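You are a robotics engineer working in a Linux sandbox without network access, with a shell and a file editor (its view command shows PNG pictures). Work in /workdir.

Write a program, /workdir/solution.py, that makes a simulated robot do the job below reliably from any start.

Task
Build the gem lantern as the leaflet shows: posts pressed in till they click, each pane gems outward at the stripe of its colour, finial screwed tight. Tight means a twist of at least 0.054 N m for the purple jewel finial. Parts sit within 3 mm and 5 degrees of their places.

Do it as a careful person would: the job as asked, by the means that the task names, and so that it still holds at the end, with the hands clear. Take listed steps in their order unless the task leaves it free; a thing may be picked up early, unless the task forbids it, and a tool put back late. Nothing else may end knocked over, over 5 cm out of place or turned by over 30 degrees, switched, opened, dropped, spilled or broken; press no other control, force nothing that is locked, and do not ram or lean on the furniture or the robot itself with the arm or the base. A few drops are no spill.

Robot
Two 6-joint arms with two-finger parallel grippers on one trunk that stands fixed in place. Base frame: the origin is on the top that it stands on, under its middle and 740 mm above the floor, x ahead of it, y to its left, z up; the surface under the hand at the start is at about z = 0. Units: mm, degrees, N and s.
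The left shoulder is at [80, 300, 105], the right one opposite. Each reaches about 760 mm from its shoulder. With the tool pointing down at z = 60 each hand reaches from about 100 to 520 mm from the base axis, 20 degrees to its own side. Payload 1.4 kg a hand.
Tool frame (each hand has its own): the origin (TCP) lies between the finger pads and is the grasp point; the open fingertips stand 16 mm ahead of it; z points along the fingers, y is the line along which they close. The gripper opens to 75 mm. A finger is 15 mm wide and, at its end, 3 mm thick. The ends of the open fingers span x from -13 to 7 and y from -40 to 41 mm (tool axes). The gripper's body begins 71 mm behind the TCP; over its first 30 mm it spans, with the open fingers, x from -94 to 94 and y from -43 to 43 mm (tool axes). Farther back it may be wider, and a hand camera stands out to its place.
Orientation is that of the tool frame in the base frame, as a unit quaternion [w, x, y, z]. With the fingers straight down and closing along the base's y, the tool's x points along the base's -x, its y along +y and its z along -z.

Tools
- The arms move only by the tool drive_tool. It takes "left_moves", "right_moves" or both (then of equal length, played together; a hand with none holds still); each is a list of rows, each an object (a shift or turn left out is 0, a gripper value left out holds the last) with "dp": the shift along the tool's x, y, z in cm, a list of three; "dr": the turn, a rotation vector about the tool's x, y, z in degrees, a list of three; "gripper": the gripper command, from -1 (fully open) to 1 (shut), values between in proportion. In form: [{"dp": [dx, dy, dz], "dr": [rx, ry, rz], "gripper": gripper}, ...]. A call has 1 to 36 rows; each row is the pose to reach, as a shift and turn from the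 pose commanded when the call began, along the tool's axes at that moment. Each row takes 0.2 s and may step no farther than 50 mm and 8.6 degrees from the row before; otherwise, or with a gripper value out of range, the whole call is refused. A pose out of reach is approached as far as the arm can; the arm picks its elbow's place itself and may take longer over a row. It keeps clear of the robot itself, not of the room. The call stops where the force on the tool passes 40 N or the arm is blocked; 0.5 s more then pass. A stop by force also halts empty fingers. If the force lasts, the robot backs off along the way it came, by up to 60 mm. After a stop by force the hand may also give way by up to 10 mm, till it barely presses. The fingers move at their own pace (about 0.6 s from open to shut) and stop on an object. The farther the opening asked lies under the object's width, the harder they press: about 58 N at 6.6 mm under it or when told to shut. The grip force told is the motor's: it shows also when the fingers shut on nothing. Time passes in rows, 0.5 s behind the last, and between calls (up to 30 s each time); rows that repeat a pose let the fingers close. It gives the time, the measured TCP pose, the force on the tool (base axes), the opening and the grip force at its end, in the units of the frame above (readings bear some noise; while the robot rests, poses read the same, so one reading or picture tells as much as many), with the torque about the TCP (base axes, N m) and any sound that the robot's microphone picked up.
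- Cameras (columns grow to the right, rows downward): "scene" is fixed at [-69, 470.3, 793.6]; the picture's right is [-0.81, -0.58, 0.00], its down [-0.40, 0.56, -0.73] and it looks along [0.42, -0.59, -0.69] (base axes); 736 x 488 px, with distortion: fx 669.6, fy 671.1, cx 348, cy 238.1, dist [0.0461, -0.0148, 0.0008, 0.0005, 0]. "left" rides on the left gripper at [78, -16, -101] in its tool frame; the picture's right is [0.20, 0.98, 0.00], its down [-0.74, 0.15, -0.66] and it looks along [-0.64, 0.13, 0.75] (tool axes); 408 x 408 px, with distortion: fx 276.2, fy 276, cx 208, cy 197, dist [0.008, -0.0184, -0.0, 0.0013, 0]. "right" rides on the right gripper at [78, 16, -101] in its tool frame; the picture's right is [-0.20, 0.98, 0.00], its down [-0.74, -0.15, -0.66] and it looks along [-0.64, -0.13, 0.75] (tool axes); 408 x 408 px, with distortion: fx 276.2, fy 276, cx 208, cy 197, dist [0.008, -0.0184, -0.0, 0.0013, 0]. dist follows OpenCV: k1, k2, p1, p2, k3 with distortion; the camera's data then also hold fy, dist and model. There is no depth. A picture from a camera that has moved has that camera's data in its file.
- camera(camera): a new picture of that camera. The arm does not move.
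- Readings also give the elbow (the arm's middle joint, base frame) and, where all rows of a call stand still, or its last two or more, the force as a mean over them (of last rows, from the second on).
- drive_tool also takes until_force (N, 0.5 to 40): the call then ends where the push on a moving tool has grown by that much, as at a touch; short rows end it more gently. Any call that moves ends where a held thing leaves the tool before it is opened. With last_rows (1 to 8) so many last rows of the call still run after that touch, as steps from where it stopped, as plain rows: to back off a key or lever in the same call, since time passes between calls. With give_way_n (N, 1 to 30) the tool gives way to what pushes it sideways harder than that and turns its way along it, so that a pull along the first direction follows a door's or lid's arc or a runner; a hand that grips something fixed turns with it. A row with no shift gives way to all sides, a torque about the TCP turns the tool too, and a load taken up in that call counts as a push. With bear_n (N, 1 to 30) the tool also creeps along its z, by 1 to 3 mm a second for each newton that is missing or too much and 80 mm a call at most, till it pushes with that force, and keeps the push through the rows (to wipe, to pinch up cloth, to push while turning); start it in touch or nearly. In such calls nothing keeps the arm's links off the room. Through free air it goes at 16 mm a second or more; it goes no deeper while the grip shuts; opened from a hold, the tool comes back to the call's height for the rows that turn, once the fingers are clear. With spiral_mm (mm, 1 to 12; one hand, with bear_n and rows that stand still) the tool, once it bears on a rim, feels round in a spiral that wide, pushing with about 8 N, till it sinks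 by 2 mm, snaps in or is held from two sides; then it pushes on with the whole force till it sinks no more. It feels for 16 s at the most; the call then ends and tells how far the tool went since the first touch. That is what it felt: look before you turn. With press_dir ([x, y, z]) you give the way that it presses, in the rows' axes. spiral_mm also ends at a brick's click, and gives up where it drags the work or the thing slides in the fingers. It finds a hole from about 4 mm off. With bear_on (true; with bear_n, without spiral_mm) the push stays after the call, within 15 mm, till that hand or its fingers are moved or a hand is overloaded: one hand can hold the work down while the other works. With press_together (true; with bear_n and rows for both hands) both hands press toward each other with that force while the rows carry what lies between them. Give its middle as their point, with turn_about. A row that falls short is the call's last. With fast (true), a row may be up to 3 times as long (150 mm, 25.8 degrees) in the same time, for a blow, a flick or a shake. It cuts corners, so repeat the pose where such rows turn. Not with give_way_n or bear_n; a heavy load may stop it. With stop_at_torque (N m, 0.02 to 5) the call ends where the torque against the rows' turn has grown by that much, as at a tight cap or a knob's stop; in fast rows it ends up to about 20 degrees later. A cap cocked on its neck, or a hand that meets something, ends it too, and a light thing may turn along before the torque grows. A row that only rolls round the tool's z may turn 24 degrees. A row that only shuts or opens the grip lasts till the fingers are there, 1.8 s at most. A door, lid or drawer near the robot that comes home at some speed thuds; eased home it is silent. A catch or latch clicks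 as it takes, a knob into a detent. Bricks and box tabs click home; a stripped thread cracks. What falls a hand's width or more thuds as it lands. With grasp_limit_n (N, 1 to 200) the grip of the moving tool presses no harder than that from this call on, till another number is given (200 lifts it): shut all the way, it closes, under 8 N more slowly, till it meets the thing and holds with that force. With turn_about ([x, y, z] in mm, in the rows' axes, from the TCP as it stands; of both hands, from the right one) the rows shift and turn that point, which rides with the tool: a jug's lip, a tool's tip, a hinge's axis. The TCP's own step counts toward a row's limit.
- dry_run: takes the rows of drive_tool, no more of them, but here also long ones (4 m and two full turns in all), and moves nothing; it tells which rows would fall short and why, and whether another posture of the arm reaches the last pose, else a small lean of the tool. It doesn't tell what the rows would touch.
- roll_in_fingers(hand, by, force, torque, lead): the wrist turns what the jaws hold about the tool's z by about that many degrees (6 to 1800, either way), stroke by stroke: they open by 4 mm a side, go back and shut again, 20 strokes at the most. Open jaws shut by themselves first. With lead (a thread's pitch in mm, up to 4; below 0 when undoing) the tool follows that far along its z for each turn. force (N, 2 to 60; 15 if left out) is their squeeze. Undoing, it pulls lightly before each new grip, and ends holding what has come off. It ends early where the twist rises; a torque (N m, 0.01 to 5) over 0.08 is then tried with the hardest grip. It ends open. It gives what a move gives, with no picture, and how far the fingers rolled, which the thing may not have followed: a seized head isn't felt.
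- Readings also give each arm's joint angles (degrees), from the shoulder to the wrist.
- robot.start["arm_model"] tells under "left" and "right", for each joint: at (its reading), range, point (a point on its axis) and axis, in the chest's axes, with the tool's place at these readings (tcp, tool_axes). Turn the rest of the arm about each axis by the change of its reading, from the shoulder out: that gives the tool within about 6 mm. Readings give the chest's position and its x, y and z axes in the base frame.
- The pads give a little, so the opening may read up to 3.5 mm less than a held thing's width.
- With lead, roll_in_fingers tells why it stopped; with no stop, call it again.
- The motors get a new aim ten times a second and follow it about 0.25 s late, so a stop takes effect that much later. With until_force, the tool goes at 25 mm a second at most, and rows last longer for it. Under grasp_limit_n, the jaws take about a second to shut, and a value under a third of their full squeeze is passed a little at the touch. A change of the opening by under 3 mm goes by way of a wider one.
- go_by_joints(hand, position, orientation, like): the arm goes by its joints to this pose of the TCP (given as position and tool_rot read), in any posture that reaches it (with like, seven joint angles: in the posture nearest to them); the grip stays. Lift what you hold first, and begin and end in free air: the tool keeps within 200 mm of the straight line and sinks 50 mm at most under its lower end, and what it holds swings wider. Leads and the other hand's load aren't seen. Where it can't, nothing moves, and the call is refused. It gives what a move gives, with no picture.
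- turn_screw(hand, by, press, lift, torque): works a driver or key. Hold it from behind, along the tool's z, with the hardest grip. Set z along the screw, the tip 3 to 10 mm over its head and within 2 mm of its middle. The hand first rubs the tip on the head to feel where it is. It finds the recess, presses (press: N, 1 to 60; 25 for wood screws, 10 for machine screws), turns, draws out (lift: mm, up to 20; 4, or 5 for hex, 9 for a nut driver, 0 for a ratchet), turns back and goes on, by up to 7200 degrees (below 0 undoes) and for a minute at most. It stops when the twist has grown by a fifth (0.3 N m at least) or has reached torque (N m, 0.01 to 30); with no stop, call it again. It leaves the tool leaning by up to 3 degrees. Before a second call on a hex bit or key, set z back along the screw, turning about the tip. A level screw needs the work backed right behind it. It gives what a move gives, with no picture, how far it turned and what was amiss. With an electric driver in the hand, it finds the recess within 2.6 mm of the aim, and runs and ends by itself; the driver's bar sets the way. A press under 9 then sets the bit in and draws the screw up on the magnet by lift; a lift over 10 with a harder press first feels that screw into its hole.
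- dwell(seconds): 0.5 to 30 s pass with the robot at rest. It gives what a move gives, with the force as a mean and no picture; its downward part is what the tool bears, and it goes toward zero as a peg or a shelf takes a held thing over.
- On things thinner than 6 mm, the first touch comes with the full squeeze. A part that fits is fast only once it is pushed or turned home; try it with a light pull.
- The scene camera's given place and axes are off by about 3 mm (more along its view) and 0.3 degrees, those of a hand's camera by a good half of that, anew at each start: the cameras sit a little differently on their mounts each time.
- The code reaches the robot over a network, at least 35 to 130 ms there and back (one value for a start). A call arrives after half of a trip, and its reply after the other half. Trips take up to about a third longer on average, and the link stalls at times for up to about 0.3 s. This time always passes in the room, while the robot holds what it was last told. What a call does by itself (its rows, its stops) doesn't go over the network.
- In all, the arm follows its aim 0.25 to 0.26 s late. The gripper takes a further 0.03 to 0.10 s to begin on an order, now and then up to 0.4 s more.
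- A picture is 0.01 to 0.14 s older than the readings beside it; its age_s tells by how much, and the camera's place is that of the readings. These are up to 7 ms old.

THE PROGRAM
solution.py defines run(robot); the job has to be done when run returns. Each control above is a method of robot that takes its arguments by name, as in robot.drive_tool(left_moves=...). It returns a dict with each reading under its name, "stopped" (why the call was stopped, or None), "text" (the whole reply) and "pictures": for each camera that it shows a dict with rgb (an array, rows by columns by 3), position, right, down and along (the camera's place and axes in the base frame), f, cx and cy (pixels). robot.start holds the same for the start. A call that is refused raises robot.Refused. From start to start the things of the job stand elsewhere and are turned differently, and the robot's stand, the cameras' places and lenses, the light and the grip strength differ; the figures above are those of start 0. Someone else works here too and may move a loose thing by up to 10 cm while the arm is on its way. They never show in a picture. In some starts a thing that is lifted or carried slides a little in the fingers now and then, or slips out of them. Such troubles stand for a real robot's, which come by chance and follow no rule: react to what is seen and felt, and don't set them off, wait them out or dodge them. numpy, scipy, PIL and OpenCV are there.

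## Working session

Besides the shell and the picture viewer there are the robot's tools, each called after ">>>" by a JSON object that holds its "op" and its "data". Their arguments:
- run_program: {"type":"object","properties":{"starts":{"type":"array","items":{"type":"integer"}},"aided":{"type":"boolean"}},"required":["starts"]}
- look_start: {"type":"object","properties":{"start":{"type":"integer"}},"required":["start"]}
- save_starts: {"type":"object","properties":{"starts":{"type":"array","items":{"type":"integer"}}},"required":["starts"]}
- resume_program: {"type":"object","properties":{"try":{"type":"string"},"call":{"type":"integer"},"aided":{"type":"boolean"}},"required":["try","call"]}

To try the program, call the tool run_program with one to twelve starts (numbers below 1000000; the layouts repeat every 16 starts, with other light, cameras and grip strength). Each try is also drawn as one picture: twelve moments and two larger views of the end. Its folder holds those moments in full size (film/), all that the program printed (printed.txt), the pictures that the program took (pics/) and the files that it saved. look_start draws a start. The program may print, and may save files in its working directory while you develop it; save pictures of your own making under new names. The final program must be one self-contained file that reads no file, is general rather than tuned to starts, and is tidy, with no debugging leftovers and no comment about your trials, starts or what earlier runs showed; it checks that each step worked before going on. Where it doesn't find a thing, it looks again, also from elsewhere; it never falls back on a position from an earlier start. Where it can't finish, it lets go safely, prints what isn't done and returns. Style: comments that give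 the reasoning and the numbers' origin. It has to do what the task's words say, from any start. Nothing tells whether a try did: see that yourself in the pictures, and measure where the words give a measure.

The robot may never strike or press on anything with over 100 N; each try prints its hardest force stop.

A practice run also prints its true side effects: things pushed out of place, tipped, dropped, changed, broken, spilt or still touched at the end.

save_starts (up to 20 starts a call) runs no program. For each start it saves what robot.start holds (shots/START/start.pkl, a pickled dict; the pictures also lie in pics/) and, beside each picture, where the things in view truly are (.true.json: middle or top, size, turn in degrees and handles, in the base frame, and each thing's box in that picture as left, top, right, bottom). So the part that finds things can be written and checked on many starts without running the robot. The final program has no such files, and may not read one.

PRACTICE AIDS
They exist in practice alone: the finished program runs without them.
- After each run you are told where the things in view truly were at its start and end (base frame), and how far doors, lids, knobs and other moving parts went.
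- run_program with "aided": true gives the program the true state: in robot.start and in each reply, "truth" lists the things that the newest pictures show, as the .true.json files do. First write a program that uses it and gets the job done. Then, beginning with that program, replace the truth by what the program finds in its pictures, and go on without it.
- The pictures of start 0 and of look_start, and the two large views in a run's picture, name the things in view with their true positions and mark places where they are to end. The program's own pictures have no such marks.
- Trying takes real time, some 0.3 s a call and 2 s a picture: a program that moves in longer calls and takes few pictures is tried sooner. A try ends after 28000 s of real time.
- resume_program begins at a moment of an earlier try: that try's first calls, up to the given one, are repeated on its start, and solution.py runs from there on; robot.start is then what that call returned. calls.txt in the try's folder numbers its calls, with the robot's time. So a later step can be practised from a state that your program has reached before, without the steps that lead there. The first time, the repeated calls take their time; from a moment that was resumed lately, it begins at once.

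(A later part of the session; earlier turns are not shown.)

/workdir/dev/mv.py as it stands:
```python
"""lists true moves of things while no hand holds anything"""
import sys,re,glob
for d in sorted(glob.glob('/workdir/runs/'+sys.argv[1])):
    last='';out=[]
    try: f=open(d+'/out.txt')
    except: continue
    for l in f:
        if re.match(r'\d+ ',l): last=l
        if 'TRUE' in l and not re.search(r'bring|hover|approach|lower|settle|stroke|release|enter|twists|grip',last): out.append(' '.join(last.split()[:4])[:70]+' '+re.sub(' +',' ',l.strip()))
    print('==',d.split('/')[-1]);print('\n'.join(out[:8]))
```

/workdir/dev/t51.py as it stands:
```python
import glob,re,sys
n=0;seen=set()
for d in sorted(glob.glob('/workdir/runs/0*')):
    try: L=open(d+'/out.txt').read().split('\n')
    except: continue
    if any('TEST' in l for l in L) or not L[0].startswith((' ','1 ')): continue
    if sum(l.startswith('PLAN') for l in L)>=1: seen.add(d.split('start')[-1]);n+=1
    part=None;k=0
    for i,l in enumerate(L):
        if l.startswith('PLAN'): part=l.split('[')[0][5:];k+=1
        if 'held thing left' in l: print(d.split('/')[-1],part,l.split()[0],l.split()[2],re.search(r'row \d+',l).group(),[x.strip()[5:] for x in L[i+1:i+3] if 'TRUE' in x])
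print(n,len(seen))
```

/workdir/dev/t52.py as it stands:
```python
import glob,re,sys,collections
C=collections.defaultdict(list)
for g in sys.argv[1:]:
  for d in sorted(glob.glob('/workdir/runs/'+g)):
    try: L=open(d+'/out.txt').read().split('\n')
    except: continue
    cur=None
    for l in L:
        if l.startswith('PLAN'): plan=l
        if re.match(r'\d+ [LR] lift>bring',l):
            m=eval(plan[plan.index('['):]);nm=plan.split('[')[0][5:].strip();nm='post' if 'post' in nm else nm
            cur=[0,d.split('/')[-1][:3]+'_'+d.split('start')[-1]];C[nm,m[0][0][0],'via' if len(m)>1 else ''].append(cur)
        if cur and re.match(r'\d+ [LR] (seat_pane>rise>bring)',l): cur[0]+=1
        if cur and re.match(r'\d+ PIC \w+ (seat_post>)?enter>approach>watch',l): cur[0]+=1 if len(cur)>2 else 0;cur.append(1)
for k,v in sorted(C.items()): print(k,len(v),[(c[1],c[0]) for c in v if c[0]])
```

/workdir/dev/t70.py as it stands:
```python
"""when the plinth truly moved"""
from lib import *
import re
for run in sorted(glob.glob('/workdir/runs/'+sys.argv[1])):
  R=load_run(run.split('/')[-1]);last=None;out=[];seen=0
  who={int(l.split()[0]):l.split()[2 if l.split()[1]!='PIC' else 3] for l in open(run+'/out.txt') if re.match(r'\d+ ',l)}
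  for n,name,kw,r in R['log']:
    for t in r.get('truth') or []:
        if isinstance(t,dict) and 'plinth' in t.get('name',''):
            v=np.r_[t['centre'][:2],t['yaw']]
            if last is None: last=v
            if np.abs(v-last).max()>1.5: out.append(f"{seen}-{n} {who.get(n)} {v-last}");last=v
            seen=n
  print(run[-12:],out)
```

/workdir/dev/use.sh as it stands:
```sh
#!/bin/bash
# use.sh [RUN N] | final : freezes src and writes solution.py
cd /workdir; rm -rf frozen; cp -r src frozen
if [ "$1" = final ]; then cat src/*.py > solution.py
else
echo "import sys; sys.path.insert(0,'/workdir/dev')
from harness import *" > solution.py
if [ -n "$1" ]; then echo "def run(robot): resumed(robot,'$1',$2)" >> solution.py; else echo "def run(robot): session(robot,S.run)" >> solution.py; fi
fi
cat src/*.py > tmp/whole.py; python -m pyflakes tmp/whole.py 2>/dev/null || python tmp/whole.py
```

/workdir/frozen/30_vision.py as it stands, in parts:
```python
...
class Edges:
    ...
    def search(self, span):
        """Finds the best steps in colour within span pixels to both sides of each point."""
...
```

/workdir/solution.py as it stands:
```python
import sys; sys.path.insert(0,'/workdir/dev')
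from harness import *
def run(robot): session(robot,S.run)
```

>>> {"op": "run_program", "data": {"starts": [164,165,166,167,168,169,170,171,172,173,174,175], "aided": true}}

```text
start 164: the program ran to its end; ended at 919 s after 441 calls; force stops 0; side effects: none; picture: runs/044_start164/film.png
truly, at the start (base frame, mm): battery candle middle [334.0, -20.0, 38.0], turned -102.0 degrees; blue gem pane middle [403.0, 405.0, 58.0], turned -90.0 degrees; yellow gem pane middle [403.0, 285.0, 58.0], turned -90.0 degrees; green gem pane middle [403.0, -95.0, 58.0], turned -90.0 degrees; red gem pane middle [403.0, -215.0, 58.0], turned -90.0 degrees; black lantern roof middle [285.0, -150.0, 40.0], turned -90.0 degrees; grooved corner post middle [260.0, 410.0, 70.0], turned -90.0 degrees; grooved corner post middle [260.0, 360.0, 70.0], turned -90.0 degrees; grooved corner post middle [260.0, 310.0, 70.0], turned -90.0 degrees; grooved corner post middle [260.0, 260.0, 70.0], turned -90.0 degrees; black lantern plinth middle [310.0, 95.0, 21.0], turned -90.0 degrees; lantern project board middle [345.0, 95.0, 16.0], turned -90.0 degrees; gem lantern leaflet middle [633.0, 200.0, 133.0], turned -97.0 degrees; pink t-shirt middle [314.0, 635.0, 36.0], its own corners (two of the hem, then the upper outer ends) [[307.0, 699.0, 5.0], [294.0, 667.0, 6.0], [333.0, 557.0, 5.0], [282.0, 713.0, 6.0]], the middle of its top edge [346.0, 694.0, 37.0], 20% lying open; white washing basket middle [415.0, 640.0, 30.0], turned -90.0 degrees; yellow t-shirt middle [558.0, 635.0, 36.0], its own corners (two of the hem, then the upper outer ends) [[551.0, 699.0, 5.0], [538.0, 667.0, 6.0], [577.0, 557.0, 5.0], [526.0, 713.0, 6.0]], the middle of its top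 edge [590.0, 694.0, 37.0], 20% lying open
truly, at the end (base frame, mm): green gem pane middle [310.0, 50.0, 82.0], turned 0.0 degrees; red gem pane middle [264.0, 95.0, 82.0], turned -90.0 degrees; black lantern roof middle [310.0, 95.0, 156.0], turned -1.0 degrees; grooved corner post middle [265.0, 140.0, 77.0], turned -89.0 degrees; grooved corner post middle [265.0, 50.0, 77.0], turned -180.0 degrees; grooved corner post middle [355.0, 50.0, 77.0], turned -90.0 degrees; purple jewel finial middle [310.0, 95.0, 195.0], turned -83.0 degrees; pink t-shirt middle [314.0, 635.0, 36.0], its own corners (two of the hem, then the upper outer ends) [[307.0, 699.0, 5.0], [294.0, 667.0, 6.0], [333.0, 557.0, 5.0], [282.0, 713.0, 6.0]], the middle of its top edge [346.0, 694.0, 37.0], 20% lying open; black lantern plinth middle [310.0, 95.0, 21.0], turned -90.0 degrees; lantern project board middle [345.0, 95.0, 16.0], turned -90.0 degrees; white washing basket middle [415.0, 640.0, 30.0], turned -90.0 degrees
439 The finial bears a twist of 0.21 N m
441 Done: the lantern is built
calls 441 real 1149 cpu 57

start 165: the program ran to its end; ended at 886 s after 433 calls; force stops 0; side effects: none; picture: runs/044_start165/film.png
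truly, at the start (base frame, mm): battery candle middle [300.0, -109.0, 38.0], turned 178.0 degrees; blue gem pane middle [403.0, 355.0, 58.0], turned -90.0 degrees; yellow gem pane middle [403.0, 235.0, 58.0], turned -90.0 degrees; green gem pane middle [403.0, -145.0, 58.0], turned -90.0 degrees; red gem pane middle [403.0, -265.0, 58.0], turned -90.0 degrees; black lantern roof middle [277.0, -227.0, 40.0], turned 93.0 degrees; grooved corner post middle [260.0, 310.0, 70.0], turned -90.0 degrees; grooved corner post middle [260.0, 260.0, 70.0], turned -90.0 degrees; grooved corner post middle [260.0, 210.0, 70.0], turned -90.0 degrees; purple jewel finial middle [314.0, -338.0, 25.0], turned -116.0 degrees; lantern project board middle [345.0, 45.0, 16.0], turned -90.0 degrees; black lantern plinth middle [310.0, 45.0, 21.0], turned -90.0 degrees; white washing basket middle [415.0, 590.0, 30.0], turned -90.0 degrees; pink t-shirt middle [314.0, 585.0, 36.0], its own corners (two of the hem, then the upper outer ends) [[307.0, 649.0, 5.0], [294.0, 617.0, 6.0], [333.0, 507.0, 5.0], [282.0, 663.0, 6.0]], the middle of its top edge [346.0, 644.0, 37.0], 20% lying open; gem lantern leaflet middle [614.0, 45.0, 133.0], turned -86.0 degrees; yellow t-shirt middle [558.0, 585.0, 36.0], its own corners (two of the hem, then the upper outer ends) [[551.0, 649.0, 5.0], [538.0, 617.0, 6.0], [577.0, 507.0, 5.0], [526.0, 663.0, 6.0]], the middle of its top edge [590.0, 644.0, 37.0], 20% lying open
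truly, at the end (base frame, mm): red gem pane middle [264.0, 45.0, 82.0], turned -91.0 degrees; black lantern roof middle [310.0, 45.0, 156.0], turned -1.0 degrees; grooved corner post middle [265.0, 90.0, 77.0], turned 180.0 degrees; grooved corner post middle [265.0, 0.0, 77.0], turned 179.0 degrees; purple jewel finial middle [310.0, 45.0, 195.0], turned 39.0 degrees; pink t-shirt middle [314.0, 585.0, 36.0], its own corners (two of the hem, then the upper outer ends) [[307.0, 649.0, 5.0], [294.0, 617.0, 6.0], [333.0, 507.0, 5.0], [282.0, 663.0, 6.0]], the middle of its top edge [346.0, 644.0, 37.0], 20% lying open; white washing basket middle [415.0, 590.0, 30.0], turned -90.0 degrees
431 The finial bears a twist of 0.15 N m
433 Done: the lantern is built
calls 433 real 1134 cpu 60

start 166: the program ran to its end; ended at 930 s after 450 calls; force stops 0; side effects: none; picture: runs/044_start166/film.png
truly, at the start (base frame, mm): battery candle middle [406.0, -172.0, 38.0], turned 97.0 degrees; blue gem pane middle [353.0, 455.0, 58.0], turned -90.0 degrees; yellow gem pane middle [353.0, 335.0, 58.0], turned -90.0 degrees; green gem pane middle [353.0, -45.0, 58.0], turned -90.0 degrees; red gem pane middle [353.0, -165.0, 58.0], turned -90.0 degrees; black lantern roof middle [243.0, -51.0, 40.0], turned -107.0 degrees; grooved corner post middle [210.0, 460.0, 70.0], turned -90.0 degrees; grooved corner post middle [210.0, 410.0, 70.0], turned -90.0 degrees; grooved corner post middle [210.0, 360.0, 70.0], turned -90.0 degrees; grooved corner post middle [210.0, 310.0, 70.0], turned -90.0 degrees; purple jewel finial middle [243.0, -247.0, 25.0], turned -46.0 degrees; pink t-shirt middle [264.0, 685.0, 36.0], its own corners (two of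 the hem, then the upper outer ends) [[257.0, 749.0, 5.0], [244.0, 717.0, 6.0], [283.0, 607.0, 5.0], [232.0, 763.0, 6.0]], the middle of its top edge [296.0, 744.0, 37.0], 20% lying open; white washing basket middle [365.0, 690.0, 30.0], turned -90.0 degrees; yellow t-shirt middle [508.0, 685.0, 36.0], its own corners (two of the hem, then the upper outer ends) [[501.0, 749.0, 5.0], [488.0, 717.0, 6.0], [527.0, 607.0, 5.0], [476.0, 763.0, 6.0]], the middle of its top edge [540.0, 744.0, 37.0], 20% lying open; black lantern plinth middle [260.0, 145.0, 21.0], turned -90.0 degrees; lantern project board middle [295.0, 145.0, 16.0], turned -90.0 degrees
truly, at the end (base frame, mm): green gem pane middle [259.0, 100.0, 82.0], turned 1.0 degrees; red gem pane middle [213.0, 146.0, 82.0], turned -90.0 degrees; black lantern roof middle [259.0, 146.0, 156.0], turned -1.0 degrees; grooved corner post middle [214.0, 191.0, 77.0], turned -179.0 degrees; grooved corner post middle [214.0, 101.0, 77.0], turned 179.0 degrees; grooved corner post middle [304.0, 101.0, 77.0], turned -91.0 degrees; purple jewel finial middle [259.0, 146.0, 195.0], turned 8.0 degrees; black lantern plinth middle [259.0, 146.0, 21.0], turned -90.0 degrees; lantern project board middle [295.0, 145.0, 16.0], turned -90.0 degrees; pink t-shirt middle [264.0, 685.0, 36.0], its own corners (two of the hem, then the upper outer ends) [[257.0, 749.0, 5.0], [244.0, 717.0, 6.0], [283.0, 607.0, 5.0], [232.0, 763.0, 6.0]], the middle of its top edge [296.0, 744.0, 37.0], 20% lying open
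284 Lost the roof; looking for it
448 The finial bears a twist of 0.21 N m
450 Done: the lantern is built
calls 450 real 1247 cpu 65

start 167: the program ran to its end; ended at 1060 s after 518 calls; force stops 0; side effects: none; picture: runs/044_start167/film.png
truly, at the start (base frame, mm): battery candle middle [252.0, -677.0, 29.0], turned 60.0 degrees; blue gem pane middle [403.0, 105.0, 58.0], turned -90.0 degrees; yellow gem pane middle [403.0, -15.0, 58.0], turned -90.0 degrees; green gem pane middle [403.0, -395.0, 58.0], turned -90.0 degrees; red gem pane middle [403.0, -515.0, 58.0], turned -90.0 degrees; black lantern roof middle [196.0, -509.0, 38.0], turned -156.0 degrees; grooved corner post middle [260.0, 110.0, 70.0], turned -90.0 degrees; grooved corner post middle [260.0, 60.0, 70.0], turned -90.0 degrees; grooved corner post middle [260.0, 10.0, 70.0], turned -90.0 degrees; grooved corner post middle [260.0, -40.0, 70.0], turned -90.0 degrees; purple jewel finial middle [311.0, -569.0, 25.0], turned 45.0 degrees; white washing basket middle [415.0, 340.0, 30.0], turned -90.0 degrees; pink t-shirt middle [314.0, 335.0, 36.0], its own corners (two of the hem, then the upper outer ends) [[307.0, 399.0, 5.0], [294.0, 367.0, 6.0], [333.0, 257.0, 5.0], [282.0, 413.0, 6.0]], the middle of its top edge [346.0, 394.0, 37.0], 20% lying open; black lantern plinth middle [310.0, -205.0, 21.0], turned -90.0 degrees; lantern project board middle [345.0, -205.0, 16.0], turned -90.0 degrees; yellow t-shirt middle [558.0, 335.0, 36.0], its own corners (two of the hem, then the upper outer ends) [[551.0, 399.0, 5.0], [538.0, 367.0, 6.0], [577.0, 257.0, 5.0], [526.0, 413.0, 6.0]], the middle of its top edge [590.0, 394.0, 37.0], 20% lying open
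truly, at the end (base frame, mm): blue gem pane middle [355.0, -205.0, 82.0], turned 90.0 degrees; red gem pane middle [263.0, -205.0, 82.0], turned -90.0 degrees; black lantern roof middle [309.0, -205.0, 156.0], turned -1.0 degrees; grooved corner post middle [264.0, -160.0, 77.0], turned -180.0 degrees; grooved corner post middle [354.0, -160.0, 77.0], turned 180.0 degrees; grooved corner post middle [264.0, -250.0, 77.0], turned -179.0 degrees; purple jewel finial middle [309.0, -205.0, 195.0], turned 129.0 degrees; pink t-shirt middle [314.0, 335.0, 36.0], its own corners (two of the hem, then the upper outer ends) [[307.0, 399.0, 5.0], [294.0, 367.0, 6.0], [333.0, 257.0, 5.0], [282.0, 413.0, 6.0]], the middle of its top edge [346.0, 394.0, 37.0], 20% lying open; white washing basket middle [415.0, 340.0, 30.0], turned -90.0 degrees; black lantern plinth middle [309.0, -205.0, 21.0], turned -90.0 degrees; lantern project board middle [345.0, -205.0, 16.0], turned -90.0 degrees; yellow t-shirt middle [558.0, 335.0, 36.0], its own corners (two of the hem, then the upper outer ends) [[551.0, 399.0, 5.0], [538.0, 367.0, 6.0], [577.0, 257.0, 5.0], [526.0, 413.0, 6.0]], the middle of its top edge [590.0, 394.0, 37.0], 20% lying open
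373 Lost the finial; looking for it
516 The finial bears a twist of 0.16 N m
518 Done: the lantern is built
calls 518 real 1408 cpu 82

start 168: the program ran to its end; ended at 1076 s after 584 calls; force stops 0; side effects: none; picture: runs/044_start168/film.png
truly, at the start (base frame, mm): battery candle middle [417.0, -162.0, 38.0], turned -175.0 degrees; blue gem pane middle [403.0, 105.0, 58.0], turned -90.0 degrees; yellow gem pane middle [403.0, -15.0, 58.0], turned -90.0 degrees; green gem pane middle [403.0, -395.0, 58.0], turned -90.0 degrees; red gem pane middle [403.0, -515.0, 58.0], turned -90.0 degrees; black lantern roof middle [189.0, -377.0, 38.0], turned 100.0 degrees; grooved corner post middle [260.0, 110.0, 70.0], turned -90.0 degrees; grooved corner post middle [260.0, 60.0, 70.0], turned -90.0 degrees; grooved corner post middle [260.0, 10.0, 70.0], turned -90.0 degrees; grooved corner post middle [260.0, -40.0, 70.0], turned -90.0 degrees; purple jewel finial middle [189.0, -584.0, 16.0], turned -33.0 degrees; white washing basket middle [415.0, 340.0, 30.0], turned -90.0 degrees; pink t-shirt middle [314.0, 335.0, 36.0], its own corners (two of the hem, then the upper outer ends) [[307.0, 399.0, 5.0], [294.0, 367.0, 6.0], [333.0, 257.0, 5.0], [282.0, 413.0, 6.0]], the middle of its top edge [346.0, 394.0, 37.0], 20% lying open; black lantern plinth middle [310.0, -205.0, 21.0], turned -90.0 degrees; lantern project board middle [345.0, -205.0, 16.0], turned -90.0 degrees; yellow t-shirt middle [558.0, 335.0, 36.0], its own corners (two of the hem, then the upper outer ends) [[551.0, 399.0, 5.0], [538.0, 367.0, 6.0], [577.0, 257.0, 5.0], [526.0, 413.0, 6.0]], the middle of its top edge [590.0, 394.0, 37.0], 20% lying open
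truly, at the end (base frame, mm): blue gem pane middle [356.0, -206.0, 82.0], turned 90.0 degrees; yellow gem pane middle [310.0, -160.0, 82.0], turned 180.0 degrees; red gem pane middle [264.0, -206.0, 82.0], turned -90.0 degrees; black lantern roof middle [310.0, -205.0, 156.0], turned 179.0 degrees; grooved corner post middle [265.0, -160.0, 77.0], turned 0.0 degrees; grooved corner post middle [355.0, -160.0, 77.0], turned -180.0 degrees; grooved corner post middle [265.0, -250.0, 77.0], turned 180.0 degrees; purple jewel finial middle [310.0, -205.0, 195.0], turned 24.0 degrees; pink t-shirt middle [314.0, 335.0, 36.0], its own corners (two of the hem, then the upper outer ends) [[307.0, 399.0, 5.0], [294.0, 367.0, 6.0], [333.0, 257.0, 5.0], [282.0, 413.0, 6.0]], the middle of its top edge [346.0, 394.0, 37.0], 20% lying open; white washing basket middle [415.0, 340.0, 30.0], turned -90.0 degrees; black lantern plinth middle [310.0, -205.0, 21.0], turned -90.0 degrees; lantern project board middle [345.0, -205.0, 16.0], turned -90.0 degrees; yellow t-shirt middle [558.0, 335.0, 36.0], its own corners (two of the hem, then the upper outer ends) [[551.0, 399.0, 5.0], [538.0, 367.0, 6.0], [577.0, 257.0, 5.0], [526.0, 413.0, 6.0]], the middle of its top edge [590.0, 394.0, 37.0], 20% lying open
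582 The finial bears a twist of 0.19 N m
584 Done: the lantern is built
calls 584 real 1411 cpu 66

start 169: the program ran to its end; ended at 962 s after 459 calls; force stops 0; side effects: none; picture: runs/044_start169/film.png
truly, at the start (base frame, mm): battery candle middle [468.0, -86.0, 38.0], turned 178.0 degrees; blue gem pane middle [403.0, 105.0, 58.0], turned -90.0 degrees; yellow gem pane middle [403.0, -15.0, 58.0], turned -90.0 degrees; green gem pane middle [403.0, -395.0, 58.0], turned -90.0 degrees; red gem pane middle [403.0, -515.0, 58.0], turned -90.0 degrees; black lantern roof middle [233.0, -427.0, 40.0], turned 45.0 degrees; grooved corner post middle [260.0, 110.0, 70.0], turned -90.0 degrees; grooved corner post middle [260.0, 60.0, 70.0], turned -90.0 degrees; grooved corner post middle [260.0, 10.0, 70.0], turned -90.0 degrees; grooved corner post middle [260.0, -40.0, 70.0], turned -90.0 degrees; purple jewel finial middle [297.0, -644.0, 16.0], turned 155.0 degrees; white washing basket middle [415.0, 340.0, 30.0], turned -90.0 degrees; pink t-shirt middle [314.0, 335.0, 36.0], its own corners (two of the hem, then the upper outer ends) [[307.0, 399.0, 5.0], [294.0, 367.0, 6.0], [333.0, 257.0, 5.0], [282.0, 413.0, 6.0]], the middle of its top edge [346.0, 394.0, 37.0], 20% lying open; black lantern plinth middle [310.0, -205.0, 21.0], turned -90.0 degrees; lantern project board middle [345.0, -205.0, 16.0], turned -90.0 degrees; yellow t-shirt middle [558.0, 335.0, 36.0], its own corners (two of the hem, then the upper outer ends) [[551.0, 399.0, 5.0], [538.0, 367.0, 6.0], [577.0, 257.0, 5.0], [526.0, 413.0, 6.0]], the middle of its top edge [590.0, 394.0, 37.0], 20% lying open
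truly, at the end (base frame, mm): blue gem pane middle [356.0, -205.0, 82.0], turned 90.0 degrees; yellow gem pane middle [310.0, -159.0, 82.0], turned 180.0 degrees; red gem pane middle [263.0, -204.0, 82.0], turned -90.0 degrees; black lantern roof middle [310.0, -205.0, 156.0], turned 89.0 degrees; grooved corner post middle [265.0, -160.0, 77.0], turned -180.0 degrees; grooved corner post middle [355.0, -160.0, 77.0], turned 180.0 degrees; grooved corner post middle [265.0, -250.0, 77.0], turned 180.0 degrees; purple jewel finial middle [310.0, -205.0, 195.0], turned -37.0 degrees; pink t-shirt middle [314.0, 335.0, 36.0], its own corners (two of the hem, then the upper outer ends) [[307.0, 399.0, 5.0], [294.0, 367.0, 6.0], [333.0, 257.0, 5.0], [282.0, 413.0, 6.0]], the middle of its top edge [346.0, 394.0, 37.0], 20% lying open; black lantern plinth middle [310.0, -205.0, 21.0], turned -90.0 degrees; white washing basket middle [415.0, 340.0, 30.0], turned -90.0 degrees; lantern project board middle [345.0, -205.0, 16.0], turned -90.0 degrees
457 The finial bears a twist of 0.20 N m
459 Done: the lantern is built
calls 459 real 1277 cpu 64

start 170: the program ran to its end; ended at 1130 s after 533 calls; force stops 0; side effects: none; picture: runs/044_start170/film.png
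truly, at the start (base frame, mm): battery candle middle [438.0, -303.0, 38.0], turned 157.0 degrees; blue gem pane middle [403.0, 105.0, 58.0], turned -90.0 degrees; yellow gem pane middle [403.0, -15.0, 58.0], turned -90.0 degrees; green gem pane middle [403.0, -395.0, 58.0], turned -90.0 degrees; red gem pane middle [403.0, -515.0, 58.0], turned -90.0 degrees; black lantern roof middle [198.0, -379.0, 38.0], turned -163.0 degrees; grooved corner post middle [260.0, 110.0, 70.0], turned -90.0 degrees; grooved corner post middle [260.0, 60.0, 70.0], turned -90.0 degrees; grooved corner post middle [260.0, 10.0, 70.0], turned -90.0 degrees; grooved corner post middle [260.0, -40.0, 70.0], turned -90.0 degrees; white washing basket middle [415.0, 340.0, 30.0], turned -90.0 degrees; pink t-shirt middle [314.0, 335.0, 36.0], its own corners (two of the hem, then the upper outer ends) [[307.0, 399.0, 5.0], [294.0, 367.0, 6.0], [333.0, 257.0, 5.0], [282.0, 413.0, 6.0]], the middle of its top edge [346.0, 394.0, 37.0], 20% lying open; black lantern plinth middle [310.0, -205.0, 21.0], turned -90.0 degrees; lantern project board middle [345.0, -205.0, 16.0], turned -90.0 degrees; yellow t-shirt middle [558.0, 335.0, 36.0], its own corners (two of the hem, then the upper outer ends) [[551.0, 399.0, 5.0], [538.0, 367.0, 6.0], [577.0, 257.0, 5.0], [526.0, 413.0, 6.0]], the middle of its top edge [590.0, 394.0, 37.0], 20% lying open; gem lantern leaflet middle [605.0, -310.0, 133.0], turned -92.0 degrees
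truly, at the end (base frame, mm): blue gem pane middle [355.0, -205.0, 82.0], turned 90.0 degrees; yellow gem pane middle [309.0, -159.0, 82.0], turned 179.0 degrees; red gem pane middle [263.0, -204.0, 82.0], turned -90.0 degrees; black lantern roof middle [309.0, -205.0, 156.0], turned 179.0 degrees; grooved corner post middle [264.0, -159.0, 77.0], turned 180.0 degrees; grooved corner post middle [264.0, -249.0, 77.0], turned 179.0 degrees; pink t-shirt middle [314.0, 335.0, 36.0], its own corners (two of the hem, then the upper outer ends) [[307.0, 399.0, 5.0], [294.0, 367.0, 6.0], [333.0, 257.0, 5.0], [282.0, 413.0, 6.0]], the middle of its top edge [346.0, 394.0, 37.0], 20% lying open; white washing basket middle [415.0, 340.0, 30.0], turned -90.0 degrees; black lantern plinth middle [309.0, -205.0, 21.0], turned -90.0 degrees; lantern project board middle [345.0, -205.0, 16.0], turned -90.0 degrees; yellow t-shirt middle [558.0, 335.0, 36.0], its own corners (two of the hem, then the upper outer ends) [[551.0, 399.0, 5.0], [538.0, 367.0, 6.0], [577.0, 257.0, 5.0], [526.0, 413.0, 6.0]], the middle of its top edge [590.0, 394.0, 37.0], 20% lying open
531 The finial bears a twist of 0.18 N m
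533 Done: the lantern is built
calls 533 real 1363 cpu 88

start 171: the program ran to its end; ended at 1045 s after 493 calls; force stops 0; side effects: none; picture: runs/044_start171/film.png
truly, at the start (base frame, mm): battery candle middle [169.0, -528.0, 19.0], turned 93.0 degrees; blue gem pane middle [403.0, 105.0, 58.0], turned -90.0 degrees; yellow gem pane middle [403.0, -15.0, 58.0], turned -90.0 degrees; green gem pane middle [403.0, -395.0, 58.0], turned -90.0 degrees; red gem pane middle [403.0, -515.0, 58.0], turned -90.0 degrees; black lantern roof middle [499.0, -504.0, 38.0], turned 162.0 degrees; grooved corner post middle [260.0, 110.0, 70.0], turned -90.0 degrees; grooved corner post middle [260.0, 60.0, 70.0], turned -90.0 degrees; grooved corner post middle [260.0, 10.0, 70.0], turned -90.0 degrees; grooved corner post middle [260.0, -40.0, 70.0], turned -90.0 degrees; white washing basket middle [415.0, 340.0, 30.0], turned -90.0 degrees; pink t-shirt middle [314.0, 335.0, 36.0], its own corners (two of the hem, then the upper outer ends) [[307.0, 399.0, 5.0], [294.0, 367.0, 6.0], [333.0, 257.0, 5.0], [282.0, 413.0, 6.0]], the middle of its top edge [346.0, 394.0, 37.0], 20% lying open; black lantern plinth middle [310.0, -205.0, 21.0], turned -90.0 degrees; lantern project board middle [345.0, -205.0, 16.0], turned -90.0 degrees; yellow t-shirt middle [558.0, 335.0, 36.0], its own corners (two of the hem, then the upper outer ends) [[551.0, 399.0, 5.0], [538.0, 367.0, 6.0], [577.0, 257.0, 5.0], [526.0, 413.0, 6.0]], the middle of its top edge [590.0, 394.0, 37.0], 20% lying open; gem lantern leaflet middle [652.0, -172.0, 133.0], turned -89.0 degrees
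truly, at the end (base frame, mm): blue gem pane middle [356.0, -205.0, 82.0], turned 90.0 degrees; yellow gem pane middle [310.0, -159.0, 82.0], turned 179.0 degrees; red gem pane middle [264.0, -204.0, 82.0], turned -90.0 degrees; black lantern roof middle [310.0, -205.0, 156.0], turned 179.0 degrees; grooved corner post middle [265.0, -160.0, 77.0], turned -180.0 degrees; grooved corner post middle [355.0, -160.0, 77.0], turned -1.0 degrees; grooved corner post middle [265.0, -250.0, 77.0], turned 179.0 degrees; purple jewel finial middle [310.0, -205.0, 195.0], turned -67.0 degrees; pink t-shirt middle [314.0, 335.0, 36.0], its own corners (two of the hem, then the upper outer ends) [[307.0, 399.0, 5.0], [294.0, 367.0, 6.0], [333.0, 257.0, 5.0], [282.0, 413.0, 6.0]], the middle of its top edge [346.0, 394.0, 37.0], 20% lying open; black lantern plinth middle [310.0, -205.0, 21.0], turned -90.0 degrees; white washing basket middle [415.0, 340.0, 30.0], turned -90.0 degrees; lantern project board middle [345.0, -205.0, 16.0], turned -90.0 degrees; yellow t-shirt middle [558.0, 335.0, 36.0], its own corners (two of the hem, then the upper outer ends) [[551.0, 399.0, 5.0], [538.0, 367.0, 6.0], [577.0, 257.0, 5.0], [526.0, 413.0, 6.0]], the middle of its top edge [590.0, 394.0, 37.0], 20% lying open
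491 The finial bears a twist of 0.14 N m
493 Done: the lantern is built
calls 493 real 1298 cpu 98

start 172: the program ran to its end; ended at 901 s after 439 calls; force stops 0; side effects: none; picture: runs/044_start172/film.png
truly, at the start (base frame, mm): battery candle middle [227.0, 153.0, 38.0], turned -175.0 degrees; blue gem pane middle [403.0, 355.0, 58.0], turned -90.0 degrees; yellow gem pane middle [403.0, 235.0, 58.0], turned -90.0 degrees; green gem pane middle [403.0, -145.0, 58.0], turned -90.0 degrees; red gem pane middle [403.0, -265.0, 58.0], turned -90.0 degrees; black lantern roof middle [260.0, -177.0, 40.0], turned -79.0 degrees; grooved corner post middle [260.0, 360.0, 70.0], turned -90.0 degrees; grooved corner post middle [260.0, 310.0, 70.0], turned -90.0 degrees; grooved corner post middle [260.0, 260.0, 70.0], turned -90.0 degrees; grooved corner post middle [260.0, 210.0, 70.0], turned -90.0 degrees; purple jewel finial middle [310.0, -366.0, 16.0], turned -127.0 degrees; lantern project board middle [345.0, 45.0, 16.0], turned -90.0 degrees; black lantern plinth middle [310.0, 45.0, 21.0], turned -90.0 degrees; gem lantern leaflet middle [630.0, -14.0, 133.0], turned -88.0 degrees; pink t-shirt middle [314.0, 585.0, 36.0], its own corners (two of the hem, then the upper outer ends) [[307.0, 649.0, 5.0], [294.0, 617.0, 6.0], [333.0, 507.0, 5.0], [282.0, 663.0, 6.0]], the middle of its top edge [346.0, 644.0, 37.0], 20% lying open; white washing basket middle [415.0, 590.0, 30.0], turned -90.0 degrees
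truly, at the end (base frame, mm): green gem pane middle [309.0, -1.0, 82.0], turned 0.0 degrees; red gem pane middle [264.0, 45.0, 82.0], turned -91.0 degrees; black lantern roof middle [310.0, 45.0, 156.0], turned -91.0 degrees; grooved corner post middle [265.0, 90.0, 77.0], turned -90.0 degrees; grooved corner post middle [265.0, 0.0, 77.0], turned 179.0 degrees; grooved corner post middle [355.0, 0.0, 77.0], turned 180.0 degrees; purple jewel finial middle [310.0, 45.0, 195.0], turned 48.0 degrees; pink t-shirt middle [314.0, 585.0, 36.0], its own corners (two of the hem, then the upper outer ends) [[307.0, 649.0, 5.0], [294.0, 617.0, 6.0], [333.0, 507.0, 5.0], [282.0, 663.0, 6.0]], the middle of its top edge [346.0, 644.0, 37.0], 20% lying open; white washing basket middle [415.0, 590.0, 30.0], turned -90.0 degrees
437 The finial bears a twist of 0.20 N m
439 Done: the lantern is built
calls 439 real 1155 cpu 59

start 173: the program ran to its end; ended at 976 s after 466 calls; force stops 0; side effects: none; picture: runs/044_start173/film.png
truly, at the start (base frame, mm): battery candle middle [234.0, -187.0, 38.0], turned 142.0 degrees; blue gem pane middle [403.0, 255.0, 58.0], turned -90.0 degrees; yellow gem pane middle [403.0, 135.0, 58.0], turned -90.0 degrees; green gem pane middle [403.0, -245.0, 58.0], turned -90.0 degrees; red gem pane middle [403.0, -365.0, 58.0], turned -90.0 degrees; black lantern roof middle [239.0, -346.0, 40.0], turned 17.0 degrees; grooved corner post middle [260.0, 260.0, 70.0], turned -90.0 degrees; grooved corner post middle [260.0, 210.0, 70.0], turned -90.0 degrees; grooved corner post middle [260.0, 160.0, 70.0], turned -90.0 degrees; grooved corner post middle [260.0, 110.0, 70.0], turned -90.0 degrees; purple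 jewel finial middle [303.0, -501.0, 16.0], turned 171.0 degrees; white washing basket middle [415.0, 490.0, 30.0], turned -90.0 degrees; pink t-shirt middle [314.0, 485.0, 36.0], its own corners (two of the hem, then the upper outer ends) [[307.0, 549.0, 5.0], [294.0, 517.0, 6.0], [333.0, 407.0, 5.0], [282.0, 563.0, 6.0]], the middle of its top edge [346.0, 544.0, 37.0], 20% lying open; yellow t-shirt middle [558.0, 485.0, 36.0], its own corners (two of the hem, then the upper outer ends) [[551.0, 549.0, 5.0], [538.0, 517.0, 6.0], [577.0, 407.0, 5.0], [526.0, 563.0, 6.0]], the middle of its top edge [590.0, 544.0, 37.0], 20% lying open; black lantern plinth middle [310.0, -55.0, 21.0], turned -90.0 degrees; lantern project board middle [345.0, -55.0, 16.0], turned -90.0 degrees
truly, at the end (base frame, mm): battery candle middle [310.0, -55.0, 54.0], turned 58.0 degrees; blue gem pane middle [356.0, -55.0, 82.0], turned 90.0 degrees; yellow gem pane middle [310.0, -9.0, 82.0], turned 180.0 degrees; green gem pane middle [309.0, -101.0, 82.0], turned 0.0 degrees; red gem pane middle [264.0, -56.0, 82.0], turned -90.0 degrees; black lantern roof middle [310.0, -55.0, 156.0], turned 179.0 degrees; grooved corner post middle [265.0, -10.0, 77.0], turned -179.0 degrees; grooved corner post middle [355.0, -10.0, 77.0], turned -90.0 degrees; grooved corner post middle [265.0, -100.0, 77.0], turned 179.0 degrees; grooved corner post middle [355.0, -100.0, 77.0], turned -1.0 degrees; purple jewel finial middle [310.0, -55.0, 195.0], turned -99.0 degrees; pink t-shirt middle [314.0, 485.0, 36.0], its own corners (two of the hem, then the upper outer ends) [[307.0, 549.0, 5.0], [294.0, 517.0, 6.0], [333.0, 407.0, 5.0], [282.0, 563.0, 6.0]], the middle of its top edge [346.0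, 544.0, 37.0], 20% lying open; white washing basket middle [415.0, 490.0, 30.0], turned -90.0 degrees; black lantern plinth middle [310.0, -55.0, 21.0], turned -90.0 degrees
464 The finial bears a twist of 0.21 N m
466 Done: the lantern is built
calls 466 real 1253 cpu 85

start 174: the program ran to its end; ended at 1037 s after 487 calls; force stops 0; side effects: none; picture: runs/044_start174/film.png
truly, at the start (base frame, mm): battery candle middle [89.0, -108.0, 29.0], turned 103.0 degrees; blue gem pane middle [403.0, 205.0, 58.0], turned -90.0 degrees; yellow gem pane middle [403.0, 85.0, 58.0], turned -90.0 degrees; green gem pane middle [403.0, -295.0, 58.0], turned -90.0 degrees; red gem pane middle [403.0, -415.0, 58.0], turned -90.0 degrees; black lantern roof middle [196.0, -378.0, 38.0], turned 91.0 degrees; grooved corner post middle [260.0, 210.0, 70.0], turned -90.0 degrees; grooved corner post middle [260.0, 160.0, 70.0], turned -90.0 degrees; grooved corner post middle [260.0, 110.0, 70.0], turned -90.0 degrees; grooved corner post middle [260.0, 60.0, 70.0], turned -90.0 degrees; purple jewel finial middle [369.0, -458.0, 25.0], turned 124.0 degrees; white washing basket middle [415.0, 440.0, 30.0], turned -90.0 degrees; pink t-shirt middle [314.0, 435.0, 36.0], its own corners (two of the hem, then the upper outer ends) [[307.0, 499.0, 5.0], [294.0, 467.0, 6.0], [333.0, 357.0, 5.0], [282.0, 513.0, 6.0]], the middle of its top edge [346.0, 494.0, 37.0], 20% lying open; yellow t-shirt middle [558.0, 435.0, 36.0], its own corners (two of the hem, then the upper outer ends) [[551.0, 499.0, 5.0], [538.0, 467.0, 6.0], [577.0, 357.0, 5.0], [526.0, 513.0, 6.0]], the middle of its top edge [590.0, 494.0, 37.0], 20% lying open; black lantern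 plinth middle [310.0, -105.0, 21.0], turned -90.0 degrees; lantern project board middle [345.0, -105.0, 16.0], turned -90.0 degrees
truly, at the end (base frame, mm): battery candle middle [309.0, -106.0, 54.0], turned -98.0 degrees; blue gem pane middle [356.0, -105.0, 82.0], turned 90.0 degrees; yellow gem pane middle [310.0, -59.0, 82.0], turned 180.0 degrees; red gem pane middle [264.0, -105.0, 82.0], turned -91.0 degrees; black lantern roof middle [310.0, -105.0, 156.0], turned -1.0 degrees; grooved corner post middle [265.0, -60.0, 77.0], turned 180.0 degrees; grooved corner post middle [355.0, -60.0, 77.0], turned -90.0 degrees; grooved corner post middle [264.0, -150.0, 77.0], turned 179.0 degrees; grooved corner post middle [354.0, -150.0, 77.0], turned 180.0 degrees; purple jewel finial middle [310.0, -105.0, 195.0], turned 173.0 degrees; pink t-shirt middle [314.0, 435.0, 36.0], its own corners (two of the hem, then the upper outer ends) [[307.0, 499.0, 5.0], [294.0, 467.0, 6.0], [333.0, 357.0, 5.0], [282.0, 513.0, 6.0]], the middle of its top edge [346.0, 494.0, 37.0], 20% lying open; white washing basket middle [415.0, 440.0, 30.0], turned -90.0 degrees; black lantern plinth middle [310.0, -105.0, 21.0], turned -90.0 degrees
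485 The finial bears a twist of 0.15 N m
487 Done: the lantern is built
calls 487 real 1315 cpu 82

start 175: the program ran to its end; ended at 924 s after 469 calls; force stops 0; side effects: none; picture: runs/044_start175/film.png
truly, at the start (base frame, mm): battery candle middle [424.0, -312.0, 38.0], turned -104.0 degrees; blue gem pane middle [403.0, 105.0, 58.0], turned -90.0 degrees; yellow gem pane middle [403.0, -15.0, 58.0], turned -90.0 degrees; green gem pane middle [403.0, -395.0, 58.0], turned -90.0 degrees; red gem pane middle [403.0, -515.0, 58.0], turned -90.0 degrees; black lantern roof middle [187.0, -483.0, 38.0], turned 29.0 degrees; grooved corner post middle [260.0, 110.0, 70.0], turned -90.0 degrees; grooved corner post middle [260.0, 60.0, 70.0], turned -90.0 degrees; grooved corner post middle [260.0, 10.0, 70.0], turned -90.0 degrees; grooved corner post middle [260.0, -40.0, 70.0], turned -90.0 degrees; purple jewel finial middle [284.0, -618.0, 16.0], turned 165.0 degrees; white washing basket middle [415.0, 340.0, 30.0], turned -90.0 degrees; pink t-shirt middle [314.0, 335.0, 36.0], its own corners (two of the hem, then the upper outer ends) [[307.0, 399.0, 5.0], [294.0, 367.0, 6.0], [333.0, 257.0, 5.0], [282.0, 413.0, 6.0]], the middle of its top edge [346.0, 394.0, 37.0], 20% lying open; black lantern plinth middle [310.0, -205.0, 21.0], turned -90.0 degrees; lantern project board middle [345.0, -205.0, 16.0], turned -90.0 degrees; yellow t-shirt middle [558.0, 335.0, 36.0], its own corners (two of the hem, then the upper outer ends) [[551.0, 399.0, 5.0], [538.0, 367.0, 6.0], [577.0, 257.0, 5.0], [526.0, 413.0, 6.0]], the middle of its top edge [590.0, 394.0, 37.0], 20% lying open
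truly, at the end (base frame, mm): blue gem pane middle [356.0, -205.0, 82.0], turned 90.0 degrees; green gem pane middle [310.0, -251.0, 82.0], turned 0.0 degrees; black lantern roof middle [310.0, -205.0, 156.0], turned 179.0 degrees; grooved corner post middle [265.0, -160.0, 77.0], turned 0.0 degrees; grooved corner post middle [265.0, -250.0, 77.0], turned -89.0 degrees; grooved corner post middle [355.0, -250.0, 77.0], turned -89.0 degrees; purple jewel finial middle [310.0, -205.0, 195.0], turned -55.0 degrees; pink t-shirt middle [314.0, 335.0, 36.0], its own corners (two of the hem, then the upper outer ends) [[307.0, 399.0, 5.0], [294.0, 367.0, 6.0], [333.0, 257.0, 5.0], [282.0, 413.0, 6.0]], the middle of its top edge [346.0, 394.0, 37.0], 20% lying open; black lantern plinth middle [310.0, -205.0, 21.0], turned -90.0 degrees; white washing basket middle [415.0, 340.0, 30.0], turned -90.0 degrees; lantern project board middle [345.0, -205.0, 16.0], turned -90.0 degrees; yellow t-shirt middle [558.0, 335.0, 36.0], its own corners (two of the hem, then the upper outer ends) [[551.0, 399.0, 5.0], [538.0, 367.0, 6.0], [577.0, 257.0, 5.0], [526.0, 413.0, 6.0]], the middle of its top edge [590.0, 394.0, 37.0], 20% lying open
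467 The finial bears a twist of 0.19 N m
469 Done: the lantern is built
calls 469 real 1198 cpu 67
```

```bash
cd /workdir/dev; python ck.py '044*'; python t70.py '044*' | grep -v '\[\]'; python t52.py '044*' | grep -v '\[\]'; python mv.py '044*' | grep -v '^==\|^$' | cut -c1-150; grep -ho 'heard: [a-z]*' ../runs/044*/out.txt | sort | uniq -c; python t51.py | grep ^044; awk '/^[0-9]+ [LR] /{print $3}' ../runs/044_start168/out.txt | sort | uniq -c | sort -rn | head -4; grep 'TRUE purple' ../runs/044_start170/out.txt | tail -1
```

```text
44_start164 11 worst shift (1.0, 'yellow gem pane') yaw 1.0 tilt 0
44_start165 11 worst shift (1.1, 'battery candle') yaw 1.0 tilt 0
44_start166 11 worst shift (0.5, 'battery candle') yaw 1.0 tilt 0
44_start167 11 worst shift (1.2, 'green gem pane') yaw 1.0 tilt 0
44_start168 11 worst shift (1.5, 'battery candle') yaw 1.0 tilt 1
44_start169 11 worst shift (1.6, 'red gem pane') yaw 1.0 tilt 1
44_start170 11 worst shift (1.5, 'battery candle') yaw 1.0 tilt 1
44_start171 11 worst shift (1.1, 'battery candle') yaw 1.0 tilt 1
44_start172 11 worst shift (1.1, 'battery candle') yaw 1.0 tilt 1
44_start173 11 worst shift (1.0, 'red gem pane') yaw 1.0 tilt 1
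44_start174 11 worst shift (1.5, 'battery candle') yaw 1.0 tilt 1
44_start175 11 worst shift (1.0, 'red gem pane') yaw 1.0 tilt 0
('candle', 'l', '') 2 [('044_172', 1)]
('post', 'l', '') 21 [('044_166', 1)]
('post', 'r', '') 27 [('044_167', 1), ('044_167', 2), ('044_175', 1)]
44 R pick>travel>follow 15 TRUE black lantern roof [ -3. -274. 40.] 93.0 0
281 L pick>travel>follow 25 TRUE black lantern roof [ -28. -245. 40.] -99.0 0
     48 heard: snap
044_start167 finial  371 seat_finial>hover>travel>follow row 10 ['purple jewel finial [  42. -304.   25.] 51.0 0']
    116 holding_twist>twists
     34 pick>settle>line
     24 pick>line
     21 stroke>take>grip
   TRUE purple jewel finial [ -2.  -1. 202.] -128.0 1
```

```bash
cd /workdir; python - <<'E'
import re,glob,numpy as np
for d in sorted(glob.glob('runs/044*')):
    out=[];cur=[]
    for l in open(d+'/out.txt'):
        if 'holding_twist>twists' in l: cur.append(float(re.search(r'tz (\S+)',l).group(1)))
        elif re.match(r'\d+ ',l) and cur:
            out.append(' '.join('%.2f'%v for v in np.reshape(cur,(-1,4)).mean(1)).replace('0.','.'));cur=[]
    print(d[-3:],len(out)//2,' | '.join(out[-2:] if len(out)<5 else out))
E
```

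```text
164 1 .02 .03 .01 | .23 .24
165 1 .02 .02 .00 | .16 .26
166 1 .01 -.00 -.00 | .25 .21
167 1 .01 .01 .01 | .17 .21
168 3 .02 .03 .02 | .01 .04 -.00 .02 .03 .03 .01 .02 .03 | .01 .02 .02 | .03 .02 .05 .05 .07 .09 .09 .08 .21 | .01 .01 .01 | .20 .22
169 1 .01 .03 -.01 | .21 .23
170 1 .01 .02 .01 | .19 .23
171 1 .01 .02 .02 | .17 .11 .15 .15
172 1 .03 .00 .02 | .21 .23
173 1 .01 .01 .02 | .07 .23 .22
174 1 .00 .02 .04 | .20 .17
175 1 .03 .01 .01 | .21 .21
```

```bash
cd /workdir; dev/use.sh final; awk 'length>110{print FILENAME": "FNR}' solution.py; grep -nE 'open\(|truth|import |pickle|/workdir' solution.py; cp solution.py tmp/solution_045.py; md5sum solution.py
```

```text
8:import collections
9:import functools
10:import heapq
11:import itertools
13:import cv2
14:import numpy as np
15:from scipy import ndimage
16:from scipy.spatial import ConvexHull
17:from scipy.spatial.transform import Rotation
3495417fca4c51832ffcd6752383d964  solution.py
```

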